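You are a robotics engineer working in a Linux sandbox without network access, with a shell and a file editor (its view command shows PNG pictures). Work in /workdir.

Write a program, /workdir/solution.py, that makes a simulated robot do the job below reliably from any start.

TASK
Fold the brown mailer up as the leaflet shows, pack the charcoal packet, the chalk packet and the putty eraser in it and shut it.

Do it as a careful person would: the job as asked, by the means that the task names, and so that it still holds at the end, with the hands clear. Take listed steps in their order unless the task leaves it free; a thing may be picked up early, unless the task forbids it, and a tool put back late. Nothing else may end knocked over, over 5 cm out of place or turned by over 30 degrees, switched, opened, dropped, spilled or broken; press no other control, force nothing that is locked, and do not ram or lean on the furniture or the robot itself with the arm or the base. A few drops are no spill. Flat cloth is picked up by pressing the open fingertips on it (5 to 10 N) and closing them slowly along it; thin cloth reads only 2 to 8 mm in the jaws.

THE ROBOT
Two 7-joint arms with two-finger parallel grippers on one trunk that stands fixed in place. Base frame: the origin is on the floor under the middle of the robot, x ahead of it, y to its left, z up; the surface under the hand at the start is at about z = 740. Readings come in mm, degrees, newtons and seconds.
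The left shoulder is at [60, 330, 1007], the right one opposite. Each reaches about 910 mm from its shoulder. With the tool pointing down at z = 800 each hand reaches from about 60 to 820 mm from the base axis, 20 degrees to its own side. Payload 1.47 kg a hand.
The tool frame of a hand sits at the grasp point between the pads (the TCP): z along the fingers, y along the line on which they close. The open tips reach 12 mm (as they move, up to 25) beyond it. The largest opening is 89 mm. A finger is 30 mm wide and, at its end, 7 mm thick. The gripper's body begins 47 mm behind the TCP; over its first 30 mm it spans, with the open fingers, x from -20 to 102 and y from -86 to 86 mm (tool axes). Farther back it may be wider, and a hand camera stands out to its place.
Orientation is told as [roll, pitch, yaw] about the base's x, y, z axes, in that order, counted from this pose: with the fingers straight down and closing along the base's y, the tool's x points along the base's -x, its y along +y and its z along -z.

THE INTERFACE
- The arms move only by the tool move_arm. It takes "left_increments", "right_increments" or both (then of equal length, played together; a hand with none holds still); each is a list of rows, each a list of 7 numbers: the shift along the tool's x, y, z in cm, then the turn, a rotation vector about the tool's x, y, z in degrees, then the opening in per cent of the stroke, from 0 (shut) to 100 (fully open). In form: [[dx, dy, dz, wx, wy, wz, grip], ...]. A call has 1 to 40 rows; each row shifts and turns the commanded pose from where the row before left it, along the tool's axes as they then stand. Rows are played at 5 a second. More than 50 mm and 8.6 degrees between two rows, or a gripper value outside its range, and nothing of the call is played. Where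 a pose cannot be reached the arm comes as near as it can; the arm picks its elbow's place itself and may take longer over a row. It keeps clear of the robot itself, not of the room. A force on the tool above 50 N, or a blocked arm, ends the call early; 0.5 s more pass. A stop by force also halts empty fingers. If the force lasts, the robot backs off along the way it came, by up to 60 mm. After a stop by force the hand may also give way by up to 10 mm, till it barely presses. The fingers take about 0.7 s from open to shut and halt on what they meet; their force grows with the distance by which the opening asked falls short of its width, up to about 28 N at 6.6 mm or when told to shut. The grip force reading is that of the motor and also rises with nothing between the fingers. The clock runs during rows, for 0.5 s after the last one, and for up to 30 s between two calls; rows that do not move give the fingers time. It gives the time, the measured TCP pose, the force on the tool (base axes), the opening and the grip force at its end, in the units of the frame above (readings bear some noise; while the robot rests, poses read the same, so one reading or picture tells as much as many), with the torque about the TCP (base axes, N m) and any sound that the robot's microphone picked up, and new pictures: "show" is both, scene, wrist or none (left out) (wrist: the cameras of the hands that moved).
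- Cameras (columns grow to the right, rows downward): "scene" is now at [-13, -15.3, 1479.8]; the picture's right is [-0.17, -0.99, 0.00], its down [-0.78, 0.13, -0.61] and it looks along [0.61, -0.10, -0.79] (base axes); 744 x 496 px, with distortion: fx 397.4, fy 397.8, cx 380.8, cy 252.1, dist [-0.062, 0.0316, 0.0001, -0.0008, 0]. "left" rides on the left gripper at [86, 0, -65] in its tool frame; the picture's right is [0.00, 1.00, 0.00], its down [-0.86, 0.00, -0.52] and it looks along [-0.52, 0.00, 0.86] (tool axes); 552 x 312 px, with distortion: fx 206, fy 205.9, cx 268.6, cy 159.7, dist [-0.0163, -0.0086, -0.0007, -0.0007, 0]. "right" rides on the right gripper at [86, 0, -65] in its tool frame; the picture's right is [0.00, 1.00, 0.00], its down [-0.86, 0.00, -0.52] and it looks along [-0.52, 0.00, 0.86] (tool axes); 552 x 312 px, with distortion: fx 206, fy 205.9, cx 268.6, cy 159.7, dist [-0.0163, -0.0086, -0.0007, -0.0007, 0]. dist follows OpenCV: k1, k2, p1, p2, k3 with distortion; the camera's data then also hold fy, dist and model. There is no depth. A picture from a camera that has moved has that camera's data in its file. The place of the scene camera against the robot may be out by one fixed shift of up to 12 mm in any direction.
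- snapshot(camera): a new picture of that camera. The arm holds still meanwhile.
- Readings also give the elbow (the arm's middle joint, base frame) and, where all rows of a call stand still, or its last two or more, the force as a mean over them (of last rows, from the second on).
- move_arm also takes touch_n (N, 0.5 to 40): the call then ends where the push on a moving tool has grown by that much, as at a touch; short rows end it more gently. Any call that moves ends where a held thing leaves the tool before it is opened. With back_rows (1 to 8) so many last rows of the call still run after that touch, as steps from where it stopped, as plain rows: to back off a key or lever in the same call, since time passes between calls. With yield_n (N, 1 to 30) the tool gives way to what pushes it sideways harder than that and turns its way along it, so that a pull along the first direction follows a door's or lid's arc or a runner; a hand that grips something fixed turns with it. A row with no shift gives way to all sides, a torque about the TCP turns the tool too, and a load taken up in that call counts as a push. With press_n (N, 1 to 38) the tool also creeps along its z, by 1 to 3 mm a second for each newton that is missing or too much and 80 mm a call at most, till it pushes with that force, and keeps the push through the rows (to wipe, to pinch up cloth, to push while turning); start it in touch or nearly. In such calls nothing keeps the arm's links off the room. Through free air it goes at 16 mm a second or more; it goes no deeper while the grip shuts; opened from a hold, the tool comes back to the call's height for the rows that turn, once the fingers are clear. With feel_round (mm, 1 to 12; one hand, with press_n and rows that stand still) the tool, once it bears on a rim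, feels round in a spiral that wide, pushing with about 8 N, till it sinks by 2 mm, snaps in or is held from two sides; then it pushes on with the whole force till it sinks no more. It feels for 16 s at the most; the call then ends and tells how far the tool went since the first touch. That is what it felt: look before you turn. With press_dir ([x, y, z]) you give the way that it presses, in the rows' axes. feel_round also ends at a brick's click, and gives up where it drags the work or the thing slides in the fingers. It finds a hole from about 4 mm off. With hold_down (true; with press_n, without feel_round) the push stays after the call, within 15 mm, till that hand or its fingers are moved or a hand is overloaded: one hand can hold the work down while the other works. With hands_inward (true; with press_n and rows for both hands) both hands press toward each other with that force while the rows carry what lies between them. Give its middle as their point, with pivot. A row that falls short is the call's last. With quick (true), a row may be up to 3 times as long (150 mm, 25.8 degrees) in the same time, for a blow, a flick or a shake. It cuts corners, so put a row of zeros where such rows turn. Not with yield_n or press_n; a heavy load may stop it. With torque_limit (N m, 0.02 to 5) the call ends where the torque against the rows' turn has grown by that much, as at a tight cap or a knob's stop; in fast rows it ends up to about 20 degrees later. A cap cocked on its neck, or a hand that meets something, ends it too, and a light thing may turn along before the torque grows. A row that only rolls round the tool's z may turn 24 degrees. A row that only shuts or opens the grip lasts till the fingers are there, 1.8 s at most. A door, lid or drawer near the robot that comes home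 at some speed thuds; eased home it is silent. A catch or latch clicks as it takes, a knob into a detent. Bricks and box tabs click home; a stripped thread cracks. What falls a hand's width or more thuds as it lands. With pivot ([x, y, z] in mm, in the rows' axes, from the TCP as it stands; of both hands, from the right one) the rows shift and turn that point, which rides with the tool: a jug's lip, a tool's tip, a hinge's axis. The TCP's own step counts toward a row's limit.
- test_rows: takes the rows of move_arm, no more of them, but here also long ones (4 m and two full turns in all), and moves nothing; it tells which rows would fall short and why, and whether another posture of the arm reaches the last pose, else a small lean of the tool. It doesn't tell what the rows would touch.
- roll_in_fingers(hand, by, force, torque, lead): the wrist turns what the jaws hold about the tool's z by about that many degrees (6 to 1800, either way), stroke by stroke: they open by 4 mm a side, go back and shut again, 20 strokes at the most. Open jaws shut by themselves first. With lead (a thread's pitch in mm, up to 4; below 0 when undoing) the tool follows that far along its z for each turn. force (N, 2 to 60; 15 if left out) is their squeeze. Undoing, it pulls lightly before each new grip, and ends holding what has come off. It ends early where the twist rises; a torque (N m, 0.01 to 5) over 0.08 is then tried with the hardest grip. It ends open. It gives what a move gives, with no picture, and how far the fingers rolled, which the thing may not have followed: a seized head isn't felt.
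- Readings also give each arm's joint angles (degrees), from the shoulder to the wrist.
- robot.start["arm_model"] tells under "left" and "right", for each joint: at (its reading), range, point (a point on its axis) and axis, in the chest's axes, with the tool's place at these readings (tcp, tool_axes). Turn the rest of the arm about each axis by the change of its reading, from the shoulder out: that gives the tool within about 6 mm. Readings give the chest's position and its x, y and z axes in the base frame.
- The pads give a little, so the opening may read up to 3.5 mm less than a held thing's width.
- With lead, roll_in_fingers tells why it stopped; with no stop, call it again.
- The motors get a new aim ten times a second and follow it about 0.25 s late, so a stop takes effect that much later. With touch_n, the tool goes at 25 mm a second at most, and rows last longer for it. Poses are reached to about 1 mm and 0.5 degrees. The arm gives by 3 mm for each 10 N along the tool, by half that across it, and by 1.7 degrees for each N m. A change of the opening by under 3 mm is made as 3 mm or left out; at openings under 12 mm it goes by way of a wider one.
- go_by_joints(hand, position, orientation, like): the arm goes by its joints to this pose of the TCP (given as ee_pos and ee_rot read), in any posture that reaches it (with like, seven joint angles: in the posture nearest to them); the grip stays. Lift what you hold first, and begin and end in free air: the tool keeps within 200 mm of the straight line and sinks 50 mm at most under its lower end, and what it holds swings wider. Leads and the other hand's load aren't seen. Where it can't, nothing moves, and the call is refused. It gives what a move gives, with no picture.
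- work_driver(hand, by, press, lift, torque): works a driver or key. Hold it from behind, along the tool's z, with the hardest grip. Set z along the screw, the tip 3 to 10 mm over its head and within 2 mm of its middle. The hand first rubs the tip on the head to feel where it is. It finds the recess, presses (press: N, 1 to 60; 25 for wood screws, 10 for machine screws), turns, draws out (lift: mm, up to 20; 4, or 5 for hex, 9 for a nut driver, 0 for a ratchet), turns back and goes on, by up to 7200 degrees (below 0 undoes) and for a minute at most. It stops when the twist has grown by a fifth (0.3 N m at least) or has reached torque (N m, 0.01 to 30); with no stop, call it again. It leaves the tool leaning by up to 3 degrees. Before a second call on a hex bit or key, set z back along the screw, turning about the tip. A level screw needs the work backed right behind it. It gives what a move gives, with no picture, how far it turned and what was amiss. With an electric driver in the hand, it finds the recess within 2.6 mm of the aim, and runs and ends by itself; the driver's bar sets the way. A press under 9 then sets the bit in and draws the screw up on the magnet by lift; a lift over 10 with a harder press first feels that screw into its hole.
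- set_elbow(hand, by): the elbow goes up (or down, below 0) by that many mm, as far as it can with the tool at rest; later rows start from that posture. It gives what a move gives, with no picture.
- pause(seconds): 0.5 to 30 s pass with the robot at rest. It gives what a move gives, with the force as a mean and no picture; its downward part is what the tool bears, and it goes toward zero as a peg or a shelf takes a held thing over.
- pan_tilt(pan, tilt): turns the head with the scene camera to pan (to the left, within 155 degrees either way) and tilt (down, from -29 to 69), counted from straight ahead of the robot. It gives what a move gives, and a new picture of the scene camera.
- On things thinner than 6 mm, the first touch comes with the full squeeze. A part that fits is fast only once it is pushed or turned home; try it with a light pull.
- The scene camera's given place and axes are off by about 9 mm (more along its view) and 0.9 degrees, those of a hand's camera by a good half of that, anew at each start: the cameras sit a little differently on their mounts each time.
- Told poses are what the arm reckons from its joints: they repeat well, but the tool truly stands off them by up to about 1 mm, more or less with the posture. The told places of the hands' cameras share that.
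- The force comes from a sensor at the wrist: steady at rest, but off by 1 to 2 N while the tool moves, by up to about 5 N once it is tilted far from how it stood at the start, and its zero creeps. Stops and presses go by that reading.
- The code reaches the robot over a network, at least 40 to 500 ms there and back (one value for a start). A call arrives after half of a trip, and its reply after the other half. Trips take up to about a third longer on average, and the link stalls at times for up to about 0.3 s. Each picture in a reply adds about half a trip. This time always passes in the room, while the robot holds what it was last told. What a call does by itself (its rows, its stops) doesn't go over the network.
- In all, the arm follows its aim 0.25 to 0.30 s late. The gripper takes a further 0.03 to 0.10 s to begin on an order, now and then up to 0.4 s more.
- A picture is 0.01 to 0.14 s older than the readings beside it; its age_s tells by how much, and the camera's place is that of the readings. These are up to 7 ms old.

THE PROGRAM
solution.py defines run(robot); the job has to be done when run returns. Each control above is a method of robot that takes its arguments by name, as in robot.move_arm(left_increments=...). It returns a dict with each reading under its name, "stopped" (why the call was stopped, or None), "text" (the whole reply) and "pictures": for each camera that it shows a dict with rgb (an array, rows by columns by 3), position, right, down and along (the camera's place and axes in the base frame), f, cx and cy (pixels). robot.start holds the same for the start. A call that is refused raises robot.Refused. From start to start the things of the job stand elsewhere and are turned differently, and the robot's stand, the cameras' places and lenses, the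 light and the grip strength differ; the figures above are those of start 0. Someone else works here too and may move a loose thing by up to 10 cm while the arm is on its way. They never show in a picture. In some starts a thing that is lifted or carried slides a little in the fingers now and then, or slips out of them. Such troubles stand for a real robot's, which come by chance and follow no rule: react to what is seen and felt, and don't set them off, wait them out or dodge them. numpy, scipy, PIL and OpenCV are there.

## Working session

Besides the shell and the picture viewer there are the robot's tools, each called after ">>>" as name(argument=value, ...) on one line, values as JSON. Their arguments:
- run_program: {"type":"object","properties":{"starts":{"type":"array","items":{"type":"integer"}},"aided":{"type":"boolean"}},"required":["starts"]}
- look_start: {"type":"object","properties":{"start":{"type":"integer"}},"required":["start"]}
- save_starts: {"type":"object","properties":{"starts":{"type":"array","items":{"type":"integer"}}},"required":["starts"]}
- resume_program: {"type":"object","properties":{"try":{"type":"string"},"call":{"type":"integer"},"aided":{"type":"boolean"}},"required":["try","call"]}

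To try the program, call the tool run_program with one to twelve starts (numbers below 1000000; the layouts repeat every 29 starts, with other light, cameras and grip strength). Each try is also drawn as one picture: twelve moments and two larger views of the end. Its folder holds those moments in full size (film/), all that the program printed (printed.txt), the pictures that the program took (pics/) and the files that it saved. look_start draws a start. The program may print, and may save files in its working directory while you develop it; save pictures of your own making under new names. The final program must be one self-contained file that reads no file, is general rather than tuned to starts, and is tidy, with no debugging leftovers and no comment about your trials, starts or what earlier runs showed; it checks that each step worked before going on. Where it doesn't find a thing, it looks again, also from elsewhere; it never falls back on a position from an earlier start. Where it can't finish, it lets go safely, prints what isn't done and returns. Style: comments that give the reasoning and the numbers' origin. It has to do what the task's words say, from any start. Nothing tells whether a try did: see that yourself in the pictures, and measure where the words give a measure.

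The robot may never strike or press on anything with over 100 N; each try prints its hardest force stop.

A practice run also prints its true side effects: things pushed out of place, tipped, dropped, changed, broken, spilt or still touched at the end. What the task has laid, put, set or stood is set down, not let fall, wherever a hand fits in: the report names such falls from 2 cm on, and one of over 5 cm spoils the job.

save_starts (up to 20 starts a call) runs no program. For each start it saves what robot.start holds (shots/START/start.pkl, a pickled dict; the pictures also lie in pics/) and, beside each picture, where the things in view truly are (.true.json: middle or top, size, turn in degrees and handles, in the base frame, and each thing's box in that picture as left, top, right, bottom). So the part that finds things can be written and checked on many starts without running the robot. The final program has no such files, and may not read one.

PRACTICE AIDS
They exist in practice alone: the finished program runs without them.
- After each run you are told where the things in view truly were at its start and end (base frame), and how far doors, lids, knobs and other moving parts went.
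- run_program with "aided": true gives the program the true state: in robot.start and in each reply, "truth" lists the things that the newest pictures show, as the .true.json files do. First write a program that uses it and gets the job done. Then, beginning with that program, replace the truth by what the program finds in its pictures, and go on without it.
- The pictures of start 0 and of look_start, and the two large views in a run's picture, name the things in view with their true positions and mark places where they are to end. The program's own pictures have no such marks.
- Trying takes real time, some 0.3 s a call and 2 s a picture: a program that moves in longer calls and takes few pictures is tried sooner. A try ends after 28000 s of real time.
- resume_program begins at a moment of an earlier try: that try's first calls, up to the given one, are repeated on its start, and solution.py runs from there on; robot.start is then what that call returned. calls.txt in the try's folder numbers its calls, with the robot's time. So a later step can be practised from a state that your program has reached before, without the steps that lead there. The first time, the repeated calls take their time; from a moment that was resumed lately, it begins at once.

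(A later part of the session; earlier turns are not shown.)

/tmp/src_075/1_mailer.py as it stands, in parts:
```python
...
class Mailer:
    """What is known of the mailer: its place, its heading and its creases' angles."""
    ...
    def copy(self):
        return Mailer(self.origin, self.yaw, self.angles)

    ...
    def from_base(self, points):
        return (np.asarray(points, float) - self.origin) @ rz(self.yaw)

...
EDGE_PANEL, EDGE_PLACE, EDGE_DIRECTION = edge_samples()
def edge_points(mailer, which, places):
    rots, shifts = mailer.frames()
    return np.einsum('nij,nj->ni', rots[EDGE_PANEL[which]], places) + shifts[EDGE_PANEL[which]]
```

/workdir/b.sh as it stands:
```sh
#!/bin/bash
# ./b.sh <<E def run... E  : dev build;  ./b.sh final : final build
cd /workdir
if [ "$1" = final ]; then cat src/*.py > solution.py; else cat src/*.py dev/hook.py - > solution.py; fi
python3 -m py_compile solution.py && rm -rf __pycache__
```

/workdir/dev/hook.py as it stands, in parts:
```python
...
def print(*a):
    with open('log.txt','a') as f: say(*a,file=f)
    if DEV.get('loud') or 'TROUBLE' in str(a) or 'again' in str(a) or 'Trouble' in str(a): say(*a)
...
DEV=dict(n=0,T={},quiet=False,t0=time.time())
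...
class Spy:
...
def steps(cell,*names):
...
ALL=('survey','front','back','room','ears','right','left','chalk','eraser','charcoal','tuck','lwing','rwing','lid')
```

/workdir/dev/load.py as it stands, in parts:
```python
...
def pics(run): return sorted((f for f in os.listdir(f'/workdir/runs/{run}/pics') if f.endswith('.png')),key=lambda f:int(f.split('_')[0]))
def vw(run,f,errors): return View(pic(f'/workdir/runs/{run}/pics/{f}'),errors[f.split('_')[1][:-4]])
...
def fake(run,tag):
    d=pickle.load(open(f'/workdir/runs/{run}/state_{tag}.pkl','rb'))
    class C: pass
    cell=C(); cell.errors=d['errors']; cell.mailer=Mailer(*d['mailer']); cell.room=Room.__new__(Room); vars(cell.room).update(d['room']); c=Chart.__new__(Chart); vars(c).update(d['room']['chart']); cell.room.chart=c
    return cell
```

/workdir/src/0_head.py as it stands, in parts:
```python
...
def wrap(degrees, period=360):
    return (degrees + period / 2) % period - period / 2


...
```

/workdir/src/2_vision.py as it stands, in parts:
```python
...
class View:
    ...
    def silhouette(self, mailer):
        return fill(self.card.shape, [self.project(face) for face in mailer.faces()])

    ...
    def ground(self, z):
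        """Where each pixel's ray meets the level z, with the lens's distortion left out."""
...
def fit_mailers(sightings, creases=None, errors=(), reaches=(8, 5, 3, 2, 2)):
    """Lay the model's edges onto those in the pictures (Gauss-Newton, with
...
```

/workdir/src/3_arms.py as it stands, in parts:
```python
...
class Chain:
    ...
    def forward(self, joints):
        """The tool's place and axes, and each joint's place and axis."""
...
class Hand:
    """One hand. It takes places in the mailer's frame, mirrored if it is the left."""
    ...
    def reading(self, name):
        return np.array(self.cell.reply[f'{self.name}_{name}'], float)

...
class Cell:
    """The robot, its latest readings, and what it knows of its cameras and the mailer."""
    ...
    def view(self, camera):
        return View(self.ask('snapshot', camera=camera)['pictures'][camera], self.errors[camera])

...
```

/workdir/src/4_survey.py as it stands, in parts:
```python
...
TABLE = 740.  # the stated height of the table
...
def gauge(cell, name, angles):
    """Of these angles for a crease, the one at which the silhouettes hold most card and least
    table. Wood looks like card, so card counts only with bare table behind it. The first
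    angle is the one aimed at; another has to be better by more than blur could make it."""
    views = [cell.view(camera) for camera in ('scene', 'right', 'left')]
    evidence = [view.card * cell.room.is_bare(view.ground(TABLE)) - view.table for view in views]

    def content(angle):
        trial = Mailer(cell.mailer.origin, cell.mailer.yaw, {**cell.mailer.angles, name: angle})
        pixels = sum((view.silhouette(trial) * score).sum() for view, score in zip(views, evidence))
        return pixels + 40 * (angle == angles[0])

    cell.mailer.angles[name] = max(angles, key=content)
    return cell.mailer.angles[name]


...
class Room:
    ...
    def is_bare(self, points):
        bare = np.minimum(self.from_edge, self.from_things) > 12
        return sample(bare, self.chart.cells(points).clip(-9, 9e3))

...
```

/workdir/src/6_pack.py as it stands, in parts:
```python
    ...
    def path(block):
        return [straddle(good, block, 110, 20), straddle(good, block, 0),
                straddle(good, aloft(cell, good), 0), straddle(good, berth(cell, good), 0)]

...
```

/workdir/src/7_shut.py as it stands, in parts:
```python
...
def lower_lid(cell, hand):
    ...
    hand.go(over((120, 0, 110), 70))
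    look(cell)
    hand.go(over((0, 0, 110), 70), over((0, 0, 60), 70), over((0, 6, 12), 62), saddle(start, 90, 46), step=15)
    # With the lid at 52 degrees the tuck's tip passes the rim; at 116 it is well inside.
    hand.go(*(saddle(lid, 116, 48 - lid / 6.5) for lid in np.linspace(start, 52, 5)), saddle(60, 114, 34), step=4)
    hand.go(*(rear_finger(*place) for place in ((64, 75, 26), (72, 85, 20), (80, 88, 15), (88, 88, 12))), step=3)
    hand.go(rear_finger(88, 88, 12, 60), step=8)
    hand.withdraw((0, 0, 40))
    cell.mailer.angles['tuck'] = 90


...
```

View /workdir/v.png

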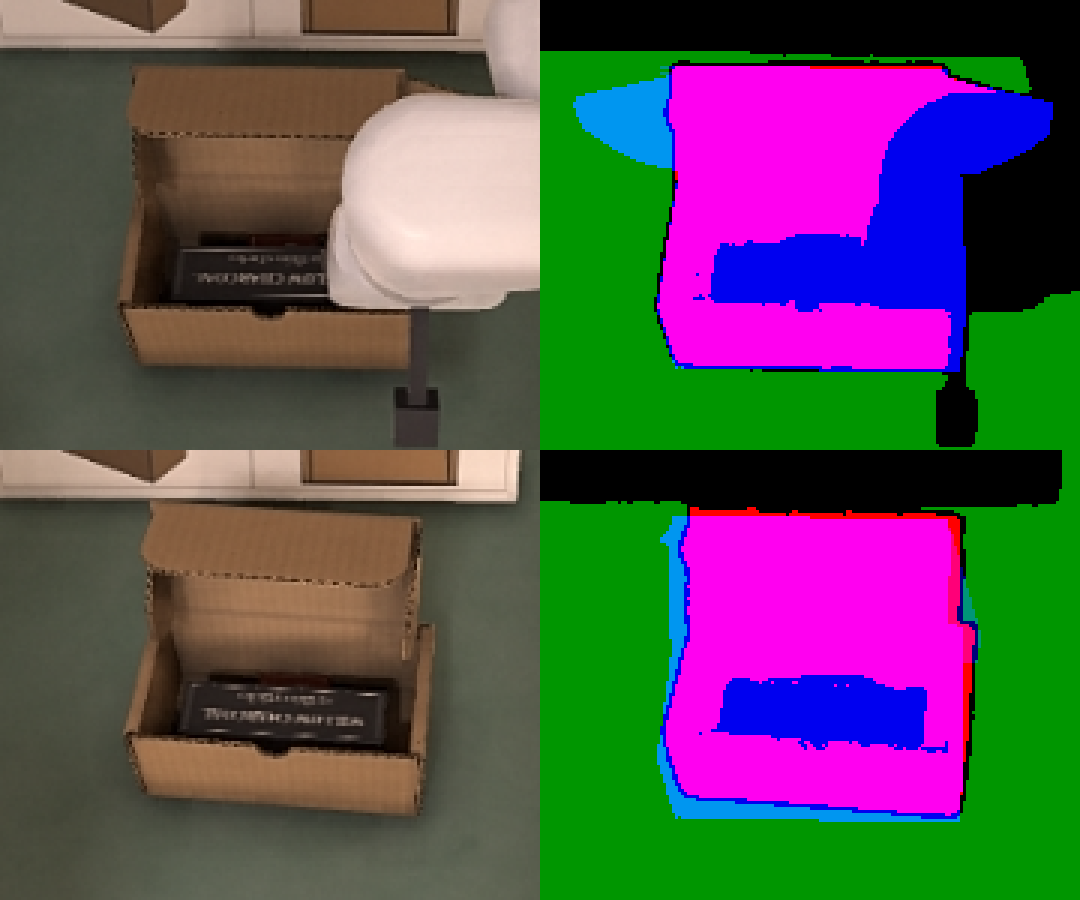

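```bash
cd /workdir && python3 - <<'E'
def sub(f,a,b,n=1):
    s=open(f'src/{f}').read(); assert s.count(a)==n,(f,a,s.count(a))
    open(f'src/{f}','w').write(s.replace(a,b))
sub('4_survey.py','''    evidence = [view.card * cell.room.is_bare(view.ground(TABLE)) - view.table for view in views]
''','''    evidence = [view.card * cell.room.is_bare(view.ground(TABLE)) - view.table for view in views]
    # The stroke may have shifted the mailer; the edges of its other panels tell by how much.
    cell.mailer.angles[name] = angles[0]
    cell.mailer = fit_mailers([(cell.mailer, views)]).mailers[0]
''')
E
python3 - <<'E'
import sys; sys.path.insert(0,'/workdir/dev')
from load import *
import time
run='075_start9'
cell=fake(run,'pack')
def G(n,name,angles):
    views=[vw(run,f'{n+i}_{c}.png',cell.errors) for i,c in enumerate(('scene','right','left'))]
    t=time.time(); ev=[v.card*cell.room.is_bare(v.ground(TABLE))-v.table for v in views]
    cell.mailer.angles[name]=angles[0]; o=cell.mailer.origin; cell.mailer=fit_mailers([(cell.mailer,views)]).mailers[0]
    S=np.array([[(v.silhouette(Mailer(cell.mailer.origin,cell.mailer.yaw,{**cell.mailer.angles,name:x}))*e).sum() for v,e in zip(views,ev)] for x in angles]); S-=S[0]
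    print(name,[(a,*map(int,r)) for a,r in zip(angles,S)],cell.mailer.origin-o,round(time.time()-t,1)); cell.mailer.angles[name]=angles[0]
G(416,'tuck',(80,60,45,30,15,0))
G(429,('wing',-1),(94,74,50,25,0))
G(439,('wing',1),(94,74,50,25,0))
G(454,('wing',1),(94,74,50,25,0))
G(464,('wing',1),(94,74,50,25,0))
cell.mailer.angles['tuck']=90
G(472,'lid',(90,80,70,60,45))
G(479,'lid',(90,80,70,60,45))
E
./b.sh <<'E'
def run(robot):
    DEV['aided']=True
    steps(Cell(Spy(robot)),*ALL)
E
```

```text
tuck [(80, 0, 0, 0), (60, 0, 0, 0), (45, -7, 0, 0), (30, -388, 0, 0), (15, -374, 0, 0), (0, -370, 0, 0)] [1.5 0.1 0. ] 0.2
('wing', -1) [(94, 0, 0, 0), (74, -292, -12, 0), (50, -538, 5, 1), (25, -679, -3, -27), (0, -659, -8, -1264)] [1.  0.4 0. ] 0.2
('wing', 1) [(94, 0, 0, 0), (74, 108, 0, -258), (50, 196, 101, -383), (25, 406, 356, 17), (0, 726, 350, 752)] [-0.9 -0.9  0. ] 0.2
('wing', 1) [(94, 0, 0, 0), (74, -225, 23, 0), (50, -541, 18, 0), (25, -729, -350, 0), (0, -790, -1615, 0)] [ 1.  -0.2  0. ] 0.2
('wing', 1) [(94, 0, 0, 0), (74, -151, 0, 0), (50, -495, -3, 0), (25, -733, -275, 0), (0, -790, -1627, 0)] [ 9.3 -5.1  0. ] 0.2
lid [(90, 0, 0, 0), (80, 0, -70, -249), (70, 0, -428, -1909), (60, -2, -700, -3468), (45, -28, -679, -5051)] [-9.4 -0.7  0. ] 0.2
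lid [(90, 0, 0, 0), (80, 0, -255, -10), (70, -6, -686, -18), (60, -8, -950, -7), (45, -31, -947, 0)] [ 0.3 -0.2  0. ] 0.2
```

```bash
cd /workdir && tail -9 runs/075_start9/log.txt | cut -c1-150; for s in 23 26 11 15; do tail -5 runs/075_start$s/log.txt | head -3| cut -c1-150; done; python3 - <<'E'
import sys; sys.path.insert(0,'/workdir/dev')
from load import *
run='075_start9'
ims=[cv2.imread(f'runs/{run}/pics/{n}_scene.png')[150:330,230:470] for n in (454,464,472,479)]
a=np.hstack([cv2.resize(i,(360,270)) for i in ims])
b=np.hstack([cv2.resize(cv2.imread(f'runs/{run}/pics/{n}.png'),(480,270)) for n in ('456_left','473_right','474_left')])
cv2.imwrite('v.png',np.vstack([a,b]))
E
```

```text
[403] gauge Lw=94 | B89 F90 T78 Ro90 Rt83 Ri97 Rbe90 Rfe90 Lt87 Li92 Lw95 d[0.3 1.1] -0.3
[413] look n403 s0.38  | B89 F90 T78 Ro90 Rt83 Ri97 Rfe90 Lo90 Lt87 Li92 Lw95 d[-0.3  0.9] -0.2
[422] held r[ 53.8  34.  103.7]F[-0.7 -1.7  0.4] l[ 91.  -14.9  55.4]F[ 1.8  1.7 -0.4] B89 F90 L-2 T78 Ro90 Rt83 Ri97 Rw157 Lo90 Lt87 Li93 Lfe90 Lw95 
[428] gauge Rw=94 | B89 F90 T78 Ro90 Rt83 Ri97 Rw93 Lo90 Lt87 Li93 Lfe90 Lw95 d[-0.2  1.7] 0.3
== fold_lid_flaps done at call 431 t=804s real=1375s
[438] look n452 s0.37  | T78 Ro90 Rt83 Ri97 Rw93 Lo90 Lt87 Li92 Lbe90 Lfe90 Lw95 d[-0.3  0.1] 0.1
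[446] look n421 s0.35 L~86 | B91 F89 L73 T103 Ro90 Rt83 Ri97 Rw93 Lo90 Lt87 Li92 Lfe90 Lw95 d[-0.3  1.8] -0.2
[453] gauge L=90 | B91 F89 L91 T88 Ro90 Rt83 Ri97 Rw93 Lo90 Lt87 Li92 Lw95 d[-0.3  1.8] -0.2
== shut_lid done at call 453 t=843s real=1437s
== fold_lid_flaps done at call 435 t=868s real=1419s
[442] look n523 s0.43  | B89 T78 Ro90 Rt84 Ri96 Rw95 Lo90 Lt88 Li91 Lfe90 Lw94 d[-0.3 -1. ] 0.2
[450] look n364 s0.37 L~86 | B91 F89 L72 T104 Ro90 Rt84 Ri96 Rw95 Lo90 Lt88 Li91 Lfe90 Lw94 d[-0.9  1.6] -0.5
[422] look n482 s0.60  | B89 T78 Ro90 Rt86 Ri94 Rw95 Lo90 Lt88 Li92 Lfe90 Lw95 d[-0.2 -1. ] -0.1
   >424 move stopped in row 31 (left hand): the held thing left the tool; the commanded pose is now the measured one
[431] look n373 s0.42 L~84 | B91 F89 L71 T104 Ro90 Rt86 Ri94 Rw95 Lo90 Lt88 Li92 Lw95 d[-0.4  0.6] -0.1
== fold_lid_flaps done at call 407 t=809s real=1358s
[414] look n473 s0.42  | T77 Ro90 Rt81 Ri98 Rw94 Lo90 Lt87 Li92 Lbe90 Lfe90 Lw94 d[ 0.6 -0.6] 0.2
[422] look n381 s0.35 L~84 | B91 F89 L73 T103 Ro90 Rt81 Ri98 Rw94 Lo90 Lt87 Li92 Lfe90 Lw94 d[-0.1  1.7] -0.3
== fold_lid_flaps done at call 432 t=822s real=1382s
[439] look n496 s0.31  | T78 Ro90 Rt82 Ri97 Rw94 Lo90 Lt86 Li93 Lbe90 Lfe90 Lw93 d[ 0.1 -0.9] 0.1
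[447] look n364 s0.44 L~86 | B91 F89 L71 T104 Ro90 Rt82 Ri97 Rw94 Lo90 Lt86 Li93 Lfe90 Lw93 d[0.2 1.2] -0.7
```

View /workdir/v.png

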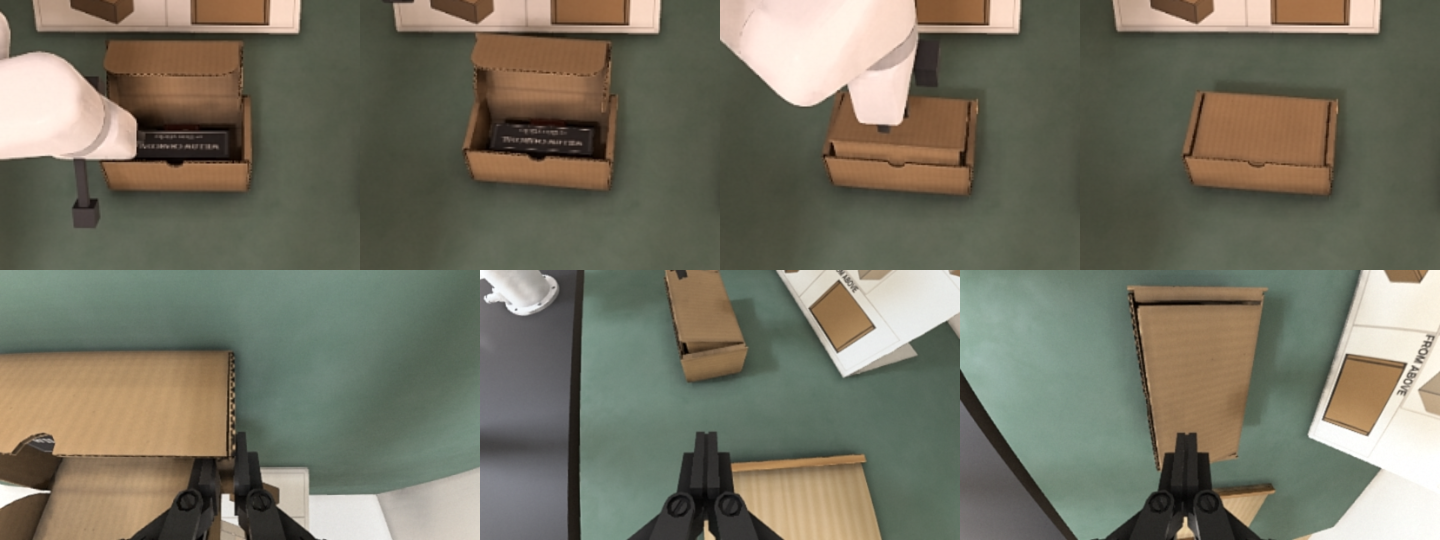

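```bash
cd /workdir && sed -i "s/    cell.mailer.angles\['tuck'\] = 90$/    cell.mailer.angles['tuck'] = 112  # inside the box, however far the lid is down/" src/7_shut.py && python3 - <<'E'
import sys; sys.path.insert(0,'/workdir/dev')
from load import *
for s in (9,23,26,11,13,15):
    run=f'075_start{s}'
    cell=fake(run,'pack'); P=[p for p in pics(run) if 'scene' in p][-10:-2]
    m=cell.mailer; m0=m.copy(); out=[]
    m.angles.update({'tuck':80,('wing',1):94,('wing',-1):94})
    for p in P:
        f=fit_mailers([(m,[vw(run,p,cell.errors)])]); m=f.mailers[0]; d=m0.from_base(m.origin); out.append(f'{p[:3]}:{d[0]:.0f},{d[1]:.0f},{m.yaw-m0.yaw:.0f}')
    print(s,m0.origin,round(m0.yaw),*out)
E
sed -n 425,440p runs/075_start9/calls.txt | tr '\n' ';'
```

```text
9 [429.1 114.1 740. ] -86 411:-1,1,-0 416:-1,0,0 425:-0,2,-1 429:-0,2,-0 439:1,2,-0 450:-0,3,1 454:1,2,0 464:6,10,-4
23 [436.3 230.  740. ] -88 415:1,-1,0 420:1,-2,1 429:1,2,0 433:1,1,0 443:2,0,-0 454:1,1,0 458:3,0,-0 468:2,0,-1
26 [439.9 156.1 740. ] -80 395:-1,-1,0 400:-1,-1,1 409:0,0,-0 413:-1,-0,0 423:2,-1,0 434:0,0,1 438:1,-0,1 448:1,-0,1
11 [430.1 170.9 740. ] -89 387:0,1,-1 392:0,1,-0 401:1,3,-1 405:1,2,-1 415:1,2,-1 426:-1,3,0 430:-0,3,-0 440:-0,3,-1
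13 [445.5 194.  740. ] -81 393:0,-0,-0 398:1,-0,0 407:1,2,-0 411:1,1,0 421:3,1,-0 432:0,4,1 436:2,3,1 446:1,3,1
15 [433.9 197.1 740. ] -88 410:1,-2,-1 415:2,-2,-0 424:1,2,1 428:2,1,0 438:2,0,-0 449:0,3,0 453:2,1,1 463:1,1,0
425 797.4 s move_arm;426 797.5 s snapshot;427 797.8 s snapshot;428 798.0 s snapshot;429 799.7 s move_arm;430 802.4 s move_arm;431 803.6 s move_arm;432 805.3 s move_arm;433 810.7 s go_by_joints;434 810.8 s test_rows;435 812.9 s move_arm;436 813.0 s snapshot;437 813.2 s snapshot;438 813.4 s snapshot;439 818.1 s move_arm;440 825.0 s move_arm;
```

```bash
cd /workdir && cat >> dev/hook.py <<'E'
_swing=Hand.swing
def swing(self,pose,path=()):
    a=np.radians(self.reading('joint angles')); _swing(self,pose,path); b=np.radians(self.reading('joint angles'))
    if not self.cell.room: return
    m=self.cell.mailer; P=edge_points(m,slice(None),EDGE_PLACE); best=1e9
    for t in np.linspace(0,1,30):
        p,R,J,_=self.chain.forward(a+t*(b-a)); pts=np.array([(0,45,12),(0,-45,12),(0,0,24),(100,0,-70),(0,80,-55),(0,-80,-55),(-55,0,-90)])@R.T+p
        best=min(best,np.linalg.norm(pts[:,None]-P,axis=2).min(),np.linalg.norm(J[3:,None]-P,axis=2).min()-50)
    if best<50: print(f"[{DEV['n']}] swing {self.name[0]} clearance {best:.0f} dq{np.degrees(b-a)}")
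Hand.swing=swing
_look2=look
def look(cell,*a,**k):
    m=cell.mailer.copy(); fit=_look2(cell,*a,**k); d=m.from_base(cell.mailer.origin)[:2]; y=wrap(cell.mailer.yaw-m.yaw)
    if np.hypot(*d)>5 or abs(y)>2.5: print(f'      MOVED {d} {y:.1f}')
    return fit
E
./b.sh <<'E'
def run(robot):
    DEV['aided']=True
    steps(Cell(Spy(robot)),*ALL)
E
```

```text
(no output)
```

>>> run_program(starts=[6,17,1,10], aided=true)

```text
start 6: the program ran to its end; ended at 978 s after 517 calls; force stops 0; side effects: none; picture: runs/076_start6/film.png
truly, at the start (base frame, mm): brown mailer middle [393.0, 208.0, 741.0], turned -116.0 degrees; charcoal packet middle [521.0, -223.0, 757.0], turned -178.0 degrees; brown mailer inside top [396.0, 206.0, 743.0], turned -116.0 degrees; chalk packet middle [523.0, -137.0, 757.0], turned 178.0 degrees; putty eraser middle [525.0, -55.0, 757.0], turned 175.0 degrees; brown mailer left back ear middle [520.0, 270.0, 741.0], turned to 0.0 degrees (shut 90.0, open 0.0); brown mailer left outer wall middle [450.0, 324.0, 741.0], turned to -0.0 degrees (shut 90.0, open 0.0); brown mailer back wall middle [472.0, 168.0, 741.0], turned to -0.0 degrees (shut 90.0, open 0.0); brown mailer left wall top middle [468.0, 360.0, 741.0], turned to 0.0 degrees (shut 90.0, open 0.0); brown mailer left lid wing middle [596.0, 228.0, 741.0], turned to 0.0 degrees (shut 90.0, open 0.0); brown mailer left front ear middle [365.0, 347.0, 741.0], turned to -0.0 degrees (shut 90.0, open 0.0); brown mailer left inner wall middle [485.0, 395.0, 741.0], turned to 0.0 degrees (shut 90.0, open 0.0); brown mailer lid middle [549.0, 130.0, 741.0], turned to -0.0 degrees (shut 90.0, open 0.0); goods board middle [523.0, -141.0, 750.0], turned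 179.0 degrees; brown mailer front wall middle [314.0, 247.0, 741.0], turned to -0.0 degrees (shut 90.0, open 0.0); brown mailer right back ear middle [420.0, 68.0, 741.0], turned to 0.0 degrees (shut 90.0, open 0.0)
truly, at the end (base frame, mm): brown mailer right wall top middle [429.0, 153.0, 815.0], turned to 85.0 degrees (shut 90.0, open 0.0); brown mailer left wall top middle [423.0, 334.0, 814.0], turned to 92.6 degrees (shut 90.0, open 0.0); brown mailer right outer wall middle [429.0, 150.0, 778.0], turned to 89.6 degrees (shut 90.0, open 0.0); brown mailer right lid wing middle [431.0, 163.0, 786.0], turned to 93.4 degrees (shut 90.0, open 0.0); brown mailer left outer wall middle [422.0, 337.0, 778.0], turned to 89.6 degrees (shut 90.0, open 0.0); brown mailer left inner wall middle [423.0, 330.0, 779.0], turned to 86.8 degrees (shut 90.0, open 0.0); goods board middle [523.0, -141.0, 750.0], turned 179.0 degrees; brown mailer lid middle [426.0, 243.0, 812.0], turned to 91.4 degrees (shut 90.0, open 0.0); brown mailer front wall middle [374.0, 242.0, 778.0], turned to 89.3 degrees (shut 90.0, open 0.0)
truly, parts that move: brown mailer left back ear turns from 90 (shut) to 0 (open) degrees: 0 at the start, -1.2 to 138.5 on the way, 89.5 at the end; brown mailer left outer wall turns from 90 (shut) to 0 (open) degrees: -0 at the start, -0 to 90.3 on the way, 89.6 at the end; brown mailer back wall turns from 90 (shut) to 0 (open) degrees: -0 at the start, -0 to 91.1 on the way, 91 at the end; brown mailer left wall top turns from 90 (shut) to 0 (open) degrees: 0 at the start, 0 to 99.3 on the way, 92.6 at the end; brown mailer left lid wing turns from 90 (shut) to 0 (open) degrees: 0 at the start, -8.2 to 158.7 on the way, 94.4 at the end; brown mailer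 left front ear turns from 90 (shut) to 0 (open) degrees: -0 at the start, -0.7 to 139.2 on the way, 89.5 at the end; brown mailer left inner wall turns from 90 (shut) to 0 (open) degrees: 0 at the start, 0 to 109.1 on the way, 86.8 at the end; brown mailer lid turns from 90 (shut) to 0 (open) degrees: -0 at the start, -2.7 to 91.5 on the way, 91.4 at the end
ALL DONE

start 17: the program ran to its end; ended at 767 s after 481 calls; force stops 0; side effects: none; picture: runs/076_start17/film.png
truly, at the start (base frame, mm): brown mailer middle [324.0, 181.0, 741.0], turned -110.0 degrees; charcoal packet middle [397.0, -120.0, 757.0], turned 45.0 degrees; brown mailer inside top [328.0, 180.0, 743.0], turned -110.0 degrees; chalk packet middle [455.0, -184.0, 757.0], turned 42.0 degrees; putty eraser middle [509.0, -245.0, 757.0], turned 39.0 degrees; brown mailer back wall middle [407.0, 151.0, 741.0], turned to -0.0 degrees (shut 90.0, open 0.0); brown mailer lid middle [488.0, 121.0, 741.0], turned to -0.0 degrees (shut 90.0, open 0.0); brown mailer right lid wing middle [449.0, 19.0, 741.0], turned to 0.0 degrees (shut 90.0, open 0.0); brown mailer right back ear middle [366.0, 46.0, 741.0], turned to 0.0 degrees (shut 90.0, open 0.0); brown mailer left lid wing middle [525.0, 223.0, 741.0], turned to 0.0 degrees (shut 90.0, open 0.0); brown mailer left back ear middle [445.0, 257.0, 741.0], turned to 0.0 degrees (shut 90.0, open 0.0); brown mailer tuck flap middle [565.0, 92.0, 741.0], turned to -0.0 degrees (shut 90.0, open 0.0); goods board middle [452.0, -181.0, 750.0], turned 42.0 degrees; brown mailer right outer wall middle [279.0, 59.0, 741.0], turned to -0.0 degrees (shut 90.0, open 0.0); brown mailer left outer wall middle [369.0, 303.0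, 741.0], turned to -0.0 degrees (shut 90.0, open 0.0); brown mailer right wall top middle [265.0, 22.0, 741.0], turned to 0.0 degrees (shut 90.0, open 0.0)
truly, at the end (base frame, mm): brown mailer middle [439.0, 222.0, 741.0], turned -89.0 degrees; charcoal packet middle [432.0, 221.0, 783.0], turned 90.0 degrees; chalk packet middle [443.0, 221.0, 751.0], turned -180.0 degrees; brown mailer right lid wing middle [498.0, 114.0, 863.0], turned to 0.1 degrees (shut 90.0, open 0.0); brown mailer left lid wing middle [495.0, 332.0, 863.0], turned to -1.3 degrees (shut 90.0, open 0.0); brown mailer right wall top middle [441.0, 132.0, 815.0], turned to 84.7 degrees (shut 90.0, open 0.0); brown mailer left wall top middle [438.0, 312.0, 815.0], turned to 89.0 degrees (shut 90.0, open 0.0); brown mailer right outer wall middle [441.0, 128.0, 778.0], turned to 89.6 degrees (shut 90.0, open 0.0); brown mailer right inner wall middle [441.0, 136.0, 780.0], turned to 94.7 degrees (shut 90.0, open 0.0); brown mailer left outer wall middle [438.0, 315.0, 778.0], turned to 89.6 degrees (shut 90.0, open 0.0); brown mailer left front ear middle [409.0, 312.0, 777.0], turned to 89.5 degrees (shut 90.0, open 0.0); brown mailer right back ear middle [469.0, 132.0, 776.0], turned to 89.5 degrees (shut 90.0, open 0.0); brown mailer left inner wall middle [438.0, 308.0, 779.0], turned to 90.5 degrees (shut 90.0, open 0.0); goods board middle [452.0, -181.0, 750.0], turned 42.0 degrees; brown mailer tuck flap middle [471.0, 222.0, 923.0], turned to 80.6 degrees (shut 90.0, open 0.0); brown mailer lid middle [497.0, 223.0, 864.0], turned to -6.9 degrees (shut 90.0, open 0.0)
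truly, parts that move: brown mailer back wall turns from 90 (shut) to 0 (open) degrees: -0 at the start, -0 to 90.1 on the way, 90 at the end; brown mailer lid turns from 90 (shut) to 0 (open) degrees: -0 at the start, -13.2 to 12.2 on the way, -6.9 at the end; brown mailer right lid wing turns from 90 (shut) to 0 (open) degrees: 0 at the start, 0 to 0.1 on the way, 0.1 at the end; brown mailer right back ear turns from 90 (shut) to 0 (open) degrees: 0 at the start, -4.6 to 139.7 on the way, 89.5 at the end; brown mailer left lid wing turns from 90 (shut) to 0 (open) degrees: 0 at the start, -8.6 to 0.3 on the way, -1.3 at the end; brown mailer left back ear turns from 90 (shut) to 0 (open) degrees: 0 at the start, -1.1 to 139.1 on the way, 89.5 at the end; brown mailer tuck flap turns from 90 (shut) to 0 (open) degrees: -0 at the start, -1 to 133.8 on the way, 80.6 at the end; brown mailer right outer wall turns from 90 (shut) to 0 (open) degrees: -0 at the start, -0 to 90.3 on the way, 89.6 at the end
The putty eraser: it has slipped out of the fingers. Trying again.
[422] TROUBLE the fingers have missed the tuck @ fold_tuck:1490 r[ 90.7 -15.1  56.7]F[ 1.5  0.7 -0.9] l[ 55.9  55.2 216.9]F[-0.7  0.5 -0.6] B90 F90 L-10 Ro90 Rt85 Ri95 Rbe90 Rfe90 Lt89 d[0.6 1.1] -0.2
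Trouble with the tuck: the fingers have missed the tuck.
[443] TROUBLE the fingers have missed the tuck @ fold_tuck:1490 r[ 97.6 -14.3  55.6]F[ 7.6 -1.2  1.8] l[ 61.7  57.  218.3]F[9.9 2.1 8.9] B90 F90 T2 Ro90 Rt85 Ri96 Lo90 Lt89 Li90 d[7.1 6.1] -2.7
Trouble with the tuck: the fingers have missed the tuck.
[481] TROUBLE the tuck does not stay folded @ fold_tuck:1498 r[249.2 -44.3 190.9]F[ 0.2 -0.3 -0.6] l[251.8 -37.  189.4]F[-0.8  0.8 -0.4] F90 L-7 T81 Ro90 Rt85 Ri95 Rbe90 Lo90 Lt89 Li90 d[-0.6 -0.1] 0.1
Trouble with the tuck: the tuck does not stay folded.
GAVE UP tuck

start 1: the program ran to its end; ended at 1067 s after 526 calls; force stops 0; side effects: none; picture: runs/076_start1/film.png
truly, at the start (base frame, mm): brown mailer middle [404.0, 183.0, 741.0], turned -67.0 degrees; charcoal packet middle [383.0, -301.0, 757.0], turned 178.0 degrees; brown mailer inside top [408.0, 185.0, 743.0], turned -67.0 degrees; chalk packet middle [391.0, -215.0, 757.0], turned 175.0 degrees; putty eraser middle [398.0, -134.0, 757.0], turned 172.0 degrees; goods board middle [390.0, -219.0, 750.0], turned 175.0 degrees; brown mailer back wall middle [485.0, 218.0, 741.0], turned to -0.0 degrees (shut 90.0, open 0.0); brown mailer front wall middle [323.0, 149.0, 741.0], turned to 0.0 degrees (shut 90.0, open 0.0); brown mailer right inner wall middle [486.0, -9.0, 741.0], turned to 0.0 degrees (shut 90.0, open 0.0); brown mailer right outer wall middle [455.0, 64.0, 741.0], turned to -0.0 degrees (shut 90.0, open 0.0); brown mailer right back ear middle [528.0, 114.0, 741.0], turned to 0.0 degrees (shut 90.0, open 0.0); brown mailer left back ear middle [439.0, 321.0, 741.0], turned to 0.0 degrees (shut 90.0, open 0.0); brown mailer left outer wall middle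 [353.0, 303.0, 741.0], turned to -0.0 degrees (shut 90.0, open 0.0); brown mailer right front ear middle [369.0, 46.0, 741.0], turned to -0.0 degrees (shut 90.0, open 0.0); brown mailer lid middle [564.0, 252.0, 741.0], turned to -0.0 degrees (shut 90.0, open 0.0); brown mailer left front ear middle [280.0, 253.0, 741.0], turned to -0.0 degrees (shut 90.0, open 0.0)
truly, at the end (base frame, mm): brown mailer middle [426.0, 166.0, 741.0], turned -88.0 degrees; brown mailer right wall top middle [429.0, 76.0, 815.0], turned to 84.0 degrees (shut 90.0, open 0.0); brown mailer left wall top middle [422.0, 256.0, 815.0], turned to 88.2 degrees (shut 90.0, open 0.0); brown mailer right outer wall middle [430.0, 72.0, 778.0], turned to 89.7 degrees (shut 90.0, open 0.0); brown mailer left outer wall middle [422.0, 259.0, 778.0], turned to 89.6 degrees (shut 90.0, open 0.0); goods board middle [390.0, -219.0, 750.0], turned 175.0 degrees; brown mailer left inner wall middle [423.0, 252.0, 779.0], turned to 91.2 degrees (shut 90.0, open 0.0); brown mailer lid middle [426.0, 166.0, 812.0], turned to 91.4 degrees (shut 90.0, open 0.0); brown mailer front wall middle [374.0, 164.0, 778.0], turned to 89.3 degrees (shut 90.0, open 0.0); brown mailer tuck flap middle [377.0, 164.0, 777.0], turned to 88.3 degrees (shut 90.0, open 0.0); brown mailer back wall middle [477.0, 168.0, 778.0], turned to 91.0 degrees (shut 90.0, open 0.0)
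truly, parts that move: brown mailer back wall turns from 90 (shut) to 0 (open) degrees: -0 at the start, -0 to 91.1 on the way, 91 at the end; brown mailer front wall turns from 90 (shut) to 0 (open) degrees: 0 at the start, 0 to 133.5 on the way, 89.3 at the end; brown mailer right inner wall turns from 90 (shut) to 0 (open) degrees: 0 at the start, 0 to 109.3 on the way, 95.4 at the end; brown mailer right outer wall turns from 90 (shut) to 0 (open) degrees: -0 at the start, -0 to 90.3 on the way, 89.7 at the end; brown mailer right back ear turns from 90 (shut) to 0 (open) degrees: 0 at the start, -4.8 to 139.5 on the way, 89.5 at the end; brown mailer left back ear turns from 90 (shut) to 0 (open) degrees: 0 at the start, -1.2 to 137.8 on the way, 89.5 at the end; brown mailer left outer wall turns from 90 (shut) to 0 (open) degrees: -0 at the start, -0 to 90.2 on the way, 89.6 at the end; brown mailer right front ear turns from 90 (shut) to 0 (open) degrees: -0 at the start, -0 to 141.6 on the way, 89.5 at the end
The chalk packet: the chalk packet has moved. Trying again.
ALL DONE

start 10: the program ran to its end; ended at 995 s after 740 calls; force stops 0; side effects: none; picture: runs/076_start10/film.png
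truly, at the start (base frame, mm): brown mailer middle [463.0, 54.0, 741.0], turned -63.0 degrees; charcoal packet middle [669.0, -288.0, 757.0], turned -48.0 degrees; brown mailer inside top [467.0, 56.0, 743.0], turned -63.0 degrees; chalk packet middle [602.0, -341.0, 757.0], turned -51.0 degrees; putty eraser middle [538.0, -393.0, 757.0], turned -55.0 degrees; brown mailer front wall middle [385.0, 15.0, 741.0], turned to -0.0 degrees (shut 90.0, open 0.0); brown mailer left front ear middle [335.0, 116.0, 741.0], turned to -0.0 degrees (shut 90.0, open 0.0); brown mailer right front ear middle [437.0, -85.0, 741.0], turned to -0.0 degrees (shut 90.0, open 0.0); brown mailer left outer wall middle [404.0, 170.0, 741.0], turned to -0.0 degrees (shut 90.0, open 0.0); goods board middle [605.0, -339.0, 750.0], turned -51.0 degrees; brown mailer back wall middle [542.0, 94.0, 741.0], turned to -0.0 degrees (shut 90.0, open 0.0); brown mailer right outer wall middle [522.0, -61.0, 741.0], turned to -0.0 degrees (shut 90.0, open 0.0); brown mailer left wall top middle [386.0, 206.0, 741.0], turned to 0.0 degrees (shut 90.0, open 0.0); brown mailer left back ear middle [489.0, 194.0, 741.0], turned to 0.0 degrees (shut 90.0, open 0.0); brown mailer right wall top middle [540.0, -97.0, 741.0], turned to 0.0 degrees (shut 90.0, open 0.0); brown mailer left inner wall middle [369.0, 241.0, 741.0], turned to 0.0 degrees (shut 90.0, open 0.0)
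truly, at the end (base frame, mm): brown mailer middle [447.0, 117.0, 741.0], turned -89.0 degrees; charcoal packet middle [669.0, -288.0, 757.0], turned -48.0 degrees; brown mailer inside top [451.0, 117.0, 743.0], turned -89.0 degrees; chalk packet middle [448.0, 116.0, 751.0], turned 2.0 degrees; putty eraser middle [435.0, 115.0, 767.0], turned 92.0 degrees; brown mailer left lid wing middle [496.0, 227.0, 863.0], turned to 1.2 degrees (shut 90.0, open 0.0); brown mailer right lid wing middle [502.0, 9.0, 863.0], turned to 0.1 degrees (shut 90.0, open 0.0); brown mailer right wall top middle [449.0, 26.0, 815.0], turned to 85.7 degrees (shut 90.0, open 0.0); brown mailer left wall top middle [445.0, 207.0, 815.0], turned to 84.2 degrees (shut 90.0, open 0.0); brown mailer right outer wall middle [449.0, 23.0, 778.0], turned to 89.6 degrees (shut 90.0, open 0.0); brown mailer left outer wall middle [445.0, 210.0, 778.0], turned to 89.6 degrees (shut 90.0, open 0.0); brown mailer left front ear middle [416.0, 206.0, 777.0], turned to 89.5 degrees (shut 90.0, open 0.0); brown mailer right inner wall middle [449.0, 30.0, 779.0], turned to 93.8 degrees (shut 90.0, open 0.0); brown mailer left inner wall middle [445.0, 203.0, 780.0], turned to 95.2 degrees (shut 90.0, open 0.0); brown mailer right back ear middle [478.0, 27.0, 777.0], turned to 89.5 degrees (shut 90.0, open 0.0); brown mailer tuck flap middle [500.0, 118.0, 947.0], turned to 0.1 degrees (shut 90.0, open 0.0)
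truly, parts that move: brown mailer front wall turns from 90 (shut) to 0 (open) degrees: -0 at the start, -0 to 132.4 on the way, 89.6 at the end; brown mailer left front ear turns from 90 (shut) to 0 (open) degrees: -0 at the start, -0 to 140.5 on the way, 89.5 at the end; brown mailer right front ear turns from 90 (shut) to 0 (open) degrees: -0 at the start, -0 to 147.8 on the way, 89.5 at the end; brown mailer left outer wall turns from 90 (shut) to 0 (open) degrees: -0 at the start, -0 to 90.3 on the way, 89.6 at the end; brown mailer back wall turns from 90 (shut) to 0 (open) degrees: -0 at the start, -0 to 89.3 on the way, 89.3 at the end; brown mailer right outer wall turns from 90 (shut) to 0 (open) degrees: -0 at the start, -0 to 90.3 on the way, 89.6 at the end; brown mailer left wall top turns from 90 (shut) to 0 (open) degrees: 0 at the start, -0.1 to 99.4 on the way, 84.2 at the end; brown mailer left back ear turns from 90 (shut) to 0 (open) degrees: 0 at the start, -1.3 to 135.6 on the way, 89.5 at the end
.
The charcoal packet: the right arm finds no posture for its next stroke. Trying again.
The charcoal packet: the right arm finds no posture for its next stroke. Trying again.
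[482] TROUBLE the charcoal packet is not in its place in the box @ pack_good:1454 r[248.6 -48.1 190.2]F[ 0.4 -0.4 -0.5] l[252.2 -30.7 189.8]F[ 0.2  0.2 -0.1] Ro90 Rt86 Ri94 Rbe90 Lo90 Lt84 Li95 d[-0.7  2.5] -0.6
Trouble with packing the charcoal packet: the charcoal packet is not in its place in the box.
The charcoal packet: the right arm finds no posture for its next stroke. Trying again.
The charcoal packet: the right arm finds no posture for its next stroke. Trying again.
The charcoal packet: the right arm finds no posture for its next stroke. Trying again.
The charcoal packet: the right arm finds no posture for its next stroke. Trying again.
The charcoal packet: the right arm finds no posture for its next stroke. Trying again.
The charcoal packet: the right arm finds no posture for its next stroke. Trying again.
The charcoal packet: the right arm finds no posture for its next stroke. Trying again.
The charcoal packet: the right arm finds no posture for its next stroke. Trying again.
[611] TROUBLE the charcoal packet is not in its place in the box @ pack_good:1454 r[248.1 -48.1 190.5]F[-0.  -0.5 -0.7] l[252.3 -30.8 189.8]F[-0.1  0.1 -0.2] Ro90 Rt86 Ri94 Rbe90 Lo90 Lt84 Li95 d[-0.7  2.5] -0.6
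Trouble with packing the charcoal packet: the charcoal packet is not in its place in the box.
The charcoal packet: the right arm finds no posture for its next stroke. Trying again.
The charcoal packet: the right arm finds no posture for its next stroke. Trying again.
The charcoal packet: the right arm finds no posture for its next stroke. Trying again.
The charcoal packet: the right arm finds no posture for its next stroke. Trying again.
The charcoal packet: the right arm finds no posture for its next stroke. Trying again.
The charcoal packet: the right arm finds no posture for its next stroke. Trying again.
The charcoal packet: the right arm finds no posture for its next stroke. Trying again.
The charcoal packet: the right arm finds no posture for its next stroke. Trying again.
[740] TROUBLE the charcoal packet is not in its place in the box @ pack_good:1454 r[248.2 -48.4 190. ]F[ 0.   0.4 -0.5] l[252.2 -30.7 189.8]F[0.1 0.2 0.1] Ro90 Rt86 Ri94 Rbe90 Lo90 Lt84 Li95 d[-0.7  2.5] -0.6
Trouble with packing the charcoal packet: the charcoal packet is not in its place in the box.
GAVE UP charcoal
```

```bash
cd /workdir && sed -n '/== left/,$p' runs/076_start17/log.txt | cut -c1-230
```

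```text
== left done at call 284 t=513s real=917s
[286] fit chalk (0, 1, 5) err[-0.5  1.4  0. ] -0.8 pitch0.0/0 [416.1 -15.9  17. ]
[292] fit chalk (0, 1, 2, 5) err[ 1.  -0.2  4.9] -0.4 pitch0.0/0 [417.8 -14.6  21.9]
[295] fit chalk (0, 1, 2, 5) err[-0.9 -0.3  1.5] -0.1 pitch0.0/0 [417.7 -16.5  18.5]
[298] fit chalk (0, 1, 2, 5) err[-0.4 -1.  -0.2] -0.1 pitch0.0/0 [418.4 -16.1  16.8]
[302] grip r 47 -> 50.2 19N
[306] look n255 s0.34  | F90 Ro90 Rt85 Ri95 Lo90 Lt89 Li90 Lfe90 d[0.3 0.1] 0.3
[309] fit chalk (0, 1, 2, 4) err[-1.  -0.   1.1] -0.5 pitch0.6/0 [ -0.3 -37.3 105.1]
[315] fit chalk (0, 1, 5) err[0.2 0.4 0. ] 0.8 pitch0.0/0 [ 0.3  4.  11. ]
== chalk done at call 317 t=553s real=972s
[319] fit putty (0, 1, 5) err[1.1 0.9 0. ] -2.7 pitch0.0/0 [480.  36.  17.]
[325] fit putty (0, 1, 2, 5) err[ 1.8 -1.4 -2. ] -0.4 pitch0.0/0 [482.4  36.5  15. ]
[328] fit putty (0, 1, 2, 5) err[ 1.5 -0.3 -1.5] 0.1 pitch0.0/0 [481.3  36.3  15.5]
[331] fit putty (0, 1, 2, 5) err[ 2.  -0.8 -1.3] -0.2 pitch0.0/0 [481.9  36.8  15.7]
[335] grip r 49 -> 51.7 6N
[339] look n250 s0.38  | F90 Ro90 Rt85 Ri95 Rbe90 Lo90 Lt89 Li90 d[0.3 0.3] 0.4
   >340 move heard: thud
   >340 move stopped in row 8 (right hand): the held thing left the tool; the commanded pose is now the measured one
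The putty eraser: it has slipped out of the fingers. Trying again.
[346] fit putty (0, 1, 5) err[-5.7  0.2  9. ] -0.4 pitch0.0/0 [182.9 -43.   17. ]
[352] fit putty (0, 1, 2, 5) err[-6.   0.4 14. ] -0.2 pitch0.0/0 [182.7 -43.3  22. ]
[355] fit putty (0, 1, 2, 5) err[-4.2  0.2  8. ] -0.1 pitch0.0/0 [183.  -41.5  16. ]
[358] fit putty (0, 1, 2, 5) err[-2.   0.6  2.8] -0.5 pitch0.0/0 [182.9 -39.3  10.8]
[362] grip r 49 -> 51.7 6N
[365] fit putty (0, 1, 2, 4) err[ 0.6  1.1 -0. ] 0.4 pitch0.3/0 [  0.1 -33.6 104. ]
[371] fit putty (0, 1, 5) err[-0.7  0.1  0. ] 0.5 pitch0.0/0 [ 0.3 -9.8 27. ]
== eraser done at call 373 t=610s real=1051s
[375] fit charc (0, 1, 5) err[3.5 1.9 0. ] 1.2 pitch0.0/0 [344.3 -60.   17. ]
[381] fit charc (0, 1, 2, 5) err[-0.4 -1.1  0.2] 0.7 pitch0.0/0 [346.9 -64.1  17.2]
[384] fit charc (0, 1, 2, 5) err[0.5 0.  2.1] 0.7 pitch0.0/0 [345.9 -63.1  19.1]
[387] fit charc (0, 1, 2, 5) err[-0.9 -1.3  0.8] 0.6 pitch0.0/0 [347.  -64.7  17.8]
[391] grip r 39 -> 41.4 6N
[395] look n212 s0.46  | F90 Ro90 Rt85 Ri95 Rbe90 Lo90 Lt89 Li90 d[ 0.3 -0.5] -0.1
[398] fit charc (0, 1, 2, 4) err[ 1.2 -0.1  0.7] 0.9 pitch-0.3/7 [ -1.1 -34.7 104.7]
[404] fit charc (0, 1, 5) err[0.2 0.2 0. ] 0.3 pitch0.0/0 [-0.8 -9.6 43. ]
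== charcoal done at call 406 t=645s real=1099s
[413] look n301 s0.49  | B89 F90 L-12 Ro90 Rt85 Ri95 Rbe90 Lt89 d[0.5 0.2] 0.2
[415] grip r 0 -> 9.5 28N
[421] grip l 0 -> 0.0 17N
[422] TROUBLE the fingers have missed the tuck @ fold_tuck:1490 r[ 90.7 -15.1  56.7]F[ 1.5  0.7 -0.9] l[ 55.9  55.2 216.9]F[-0.7  0.5 -0.6] B90 F90 L-10 Ro90 Rt85 Ri95 Rbe90 Rfe90 Lt89 d[0.6 1.1] -0.2
Trouble with the tuck: the fingers have missed the tuck.
[433] look n267 s0.41  | B90 F90 L-10 Ro90 Rt85 Ri95 Rbe90 Rfe90 Lt89 d[-0.3  0. ] 0.2
[435] grip r 0 -> 9.5 28N
   >441 move stopped in row 2 (left hand): the held thing left the tool; the commanded pose is now the measured one
[442] grip l 0 -> 0.0 22N
[443] TROUBLE the fingers have missed the tuck @ fold_tuck:1490 r[ 97.6 -14.3  55.6]F[ 7.6 -1.2  1.8] l[ 61.7  57.  218.3]F[9.9 2.1 8.9] B90 F90 T2 Ro90 Rt85 Ri96 Lo90 Lt89 Li90 d[7.1 6.1] -2.7
Trouble with the tuck: the fingers have missed the tuck.
[454] look n304 s0.39  | B90 F90 L-8 Ro90 Rt85 Ri95 Lo90 Lt89 Li90 d[-0.4  0.7] -0.3
      MOVED [8.6 9.3] -4.8
[456] grip r 0 -> 9.5 28N
[462] grip l 0 -> 3.0 25N
[465] held r[ 89.5 -16.2  57.9]F[-2.   1.7  0.1] l[ 55.5  20.9 145. ]F[-4.4 -0.3 -0.5] B90 F90 T134 Ro90 Rt85 Ri95 Rfe90 Lo90 Lt89 Li90 Lw-9 d[-0.8  1.1] -0.1
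[479] gauge T=60 60:1/104/0 45:6/-334/0 30:8/-932/0 | B90 F90 L-7 T81 Ro90 Rt85 Ri95 Rfe90 Lo90 Lt89 Li90 d[-0.7 -0.1] 0.1
[481] TROUBLE the tuck does not stay folded @ fold_tuck:1498 r[249.2 -44.3 190.9]F[ 0.2 -0.3 -0.6] l[251.8 -37.  189.4]F[-0.8  0.8 -0.4] F90 L-7 T81 Ro90 Rt85 Ri95 Rbe90 Lo90 Lt89 Li90 d[-0.6 -0.1] 0.1
Trouble with the tuck: the tuck does not stay folded.
```

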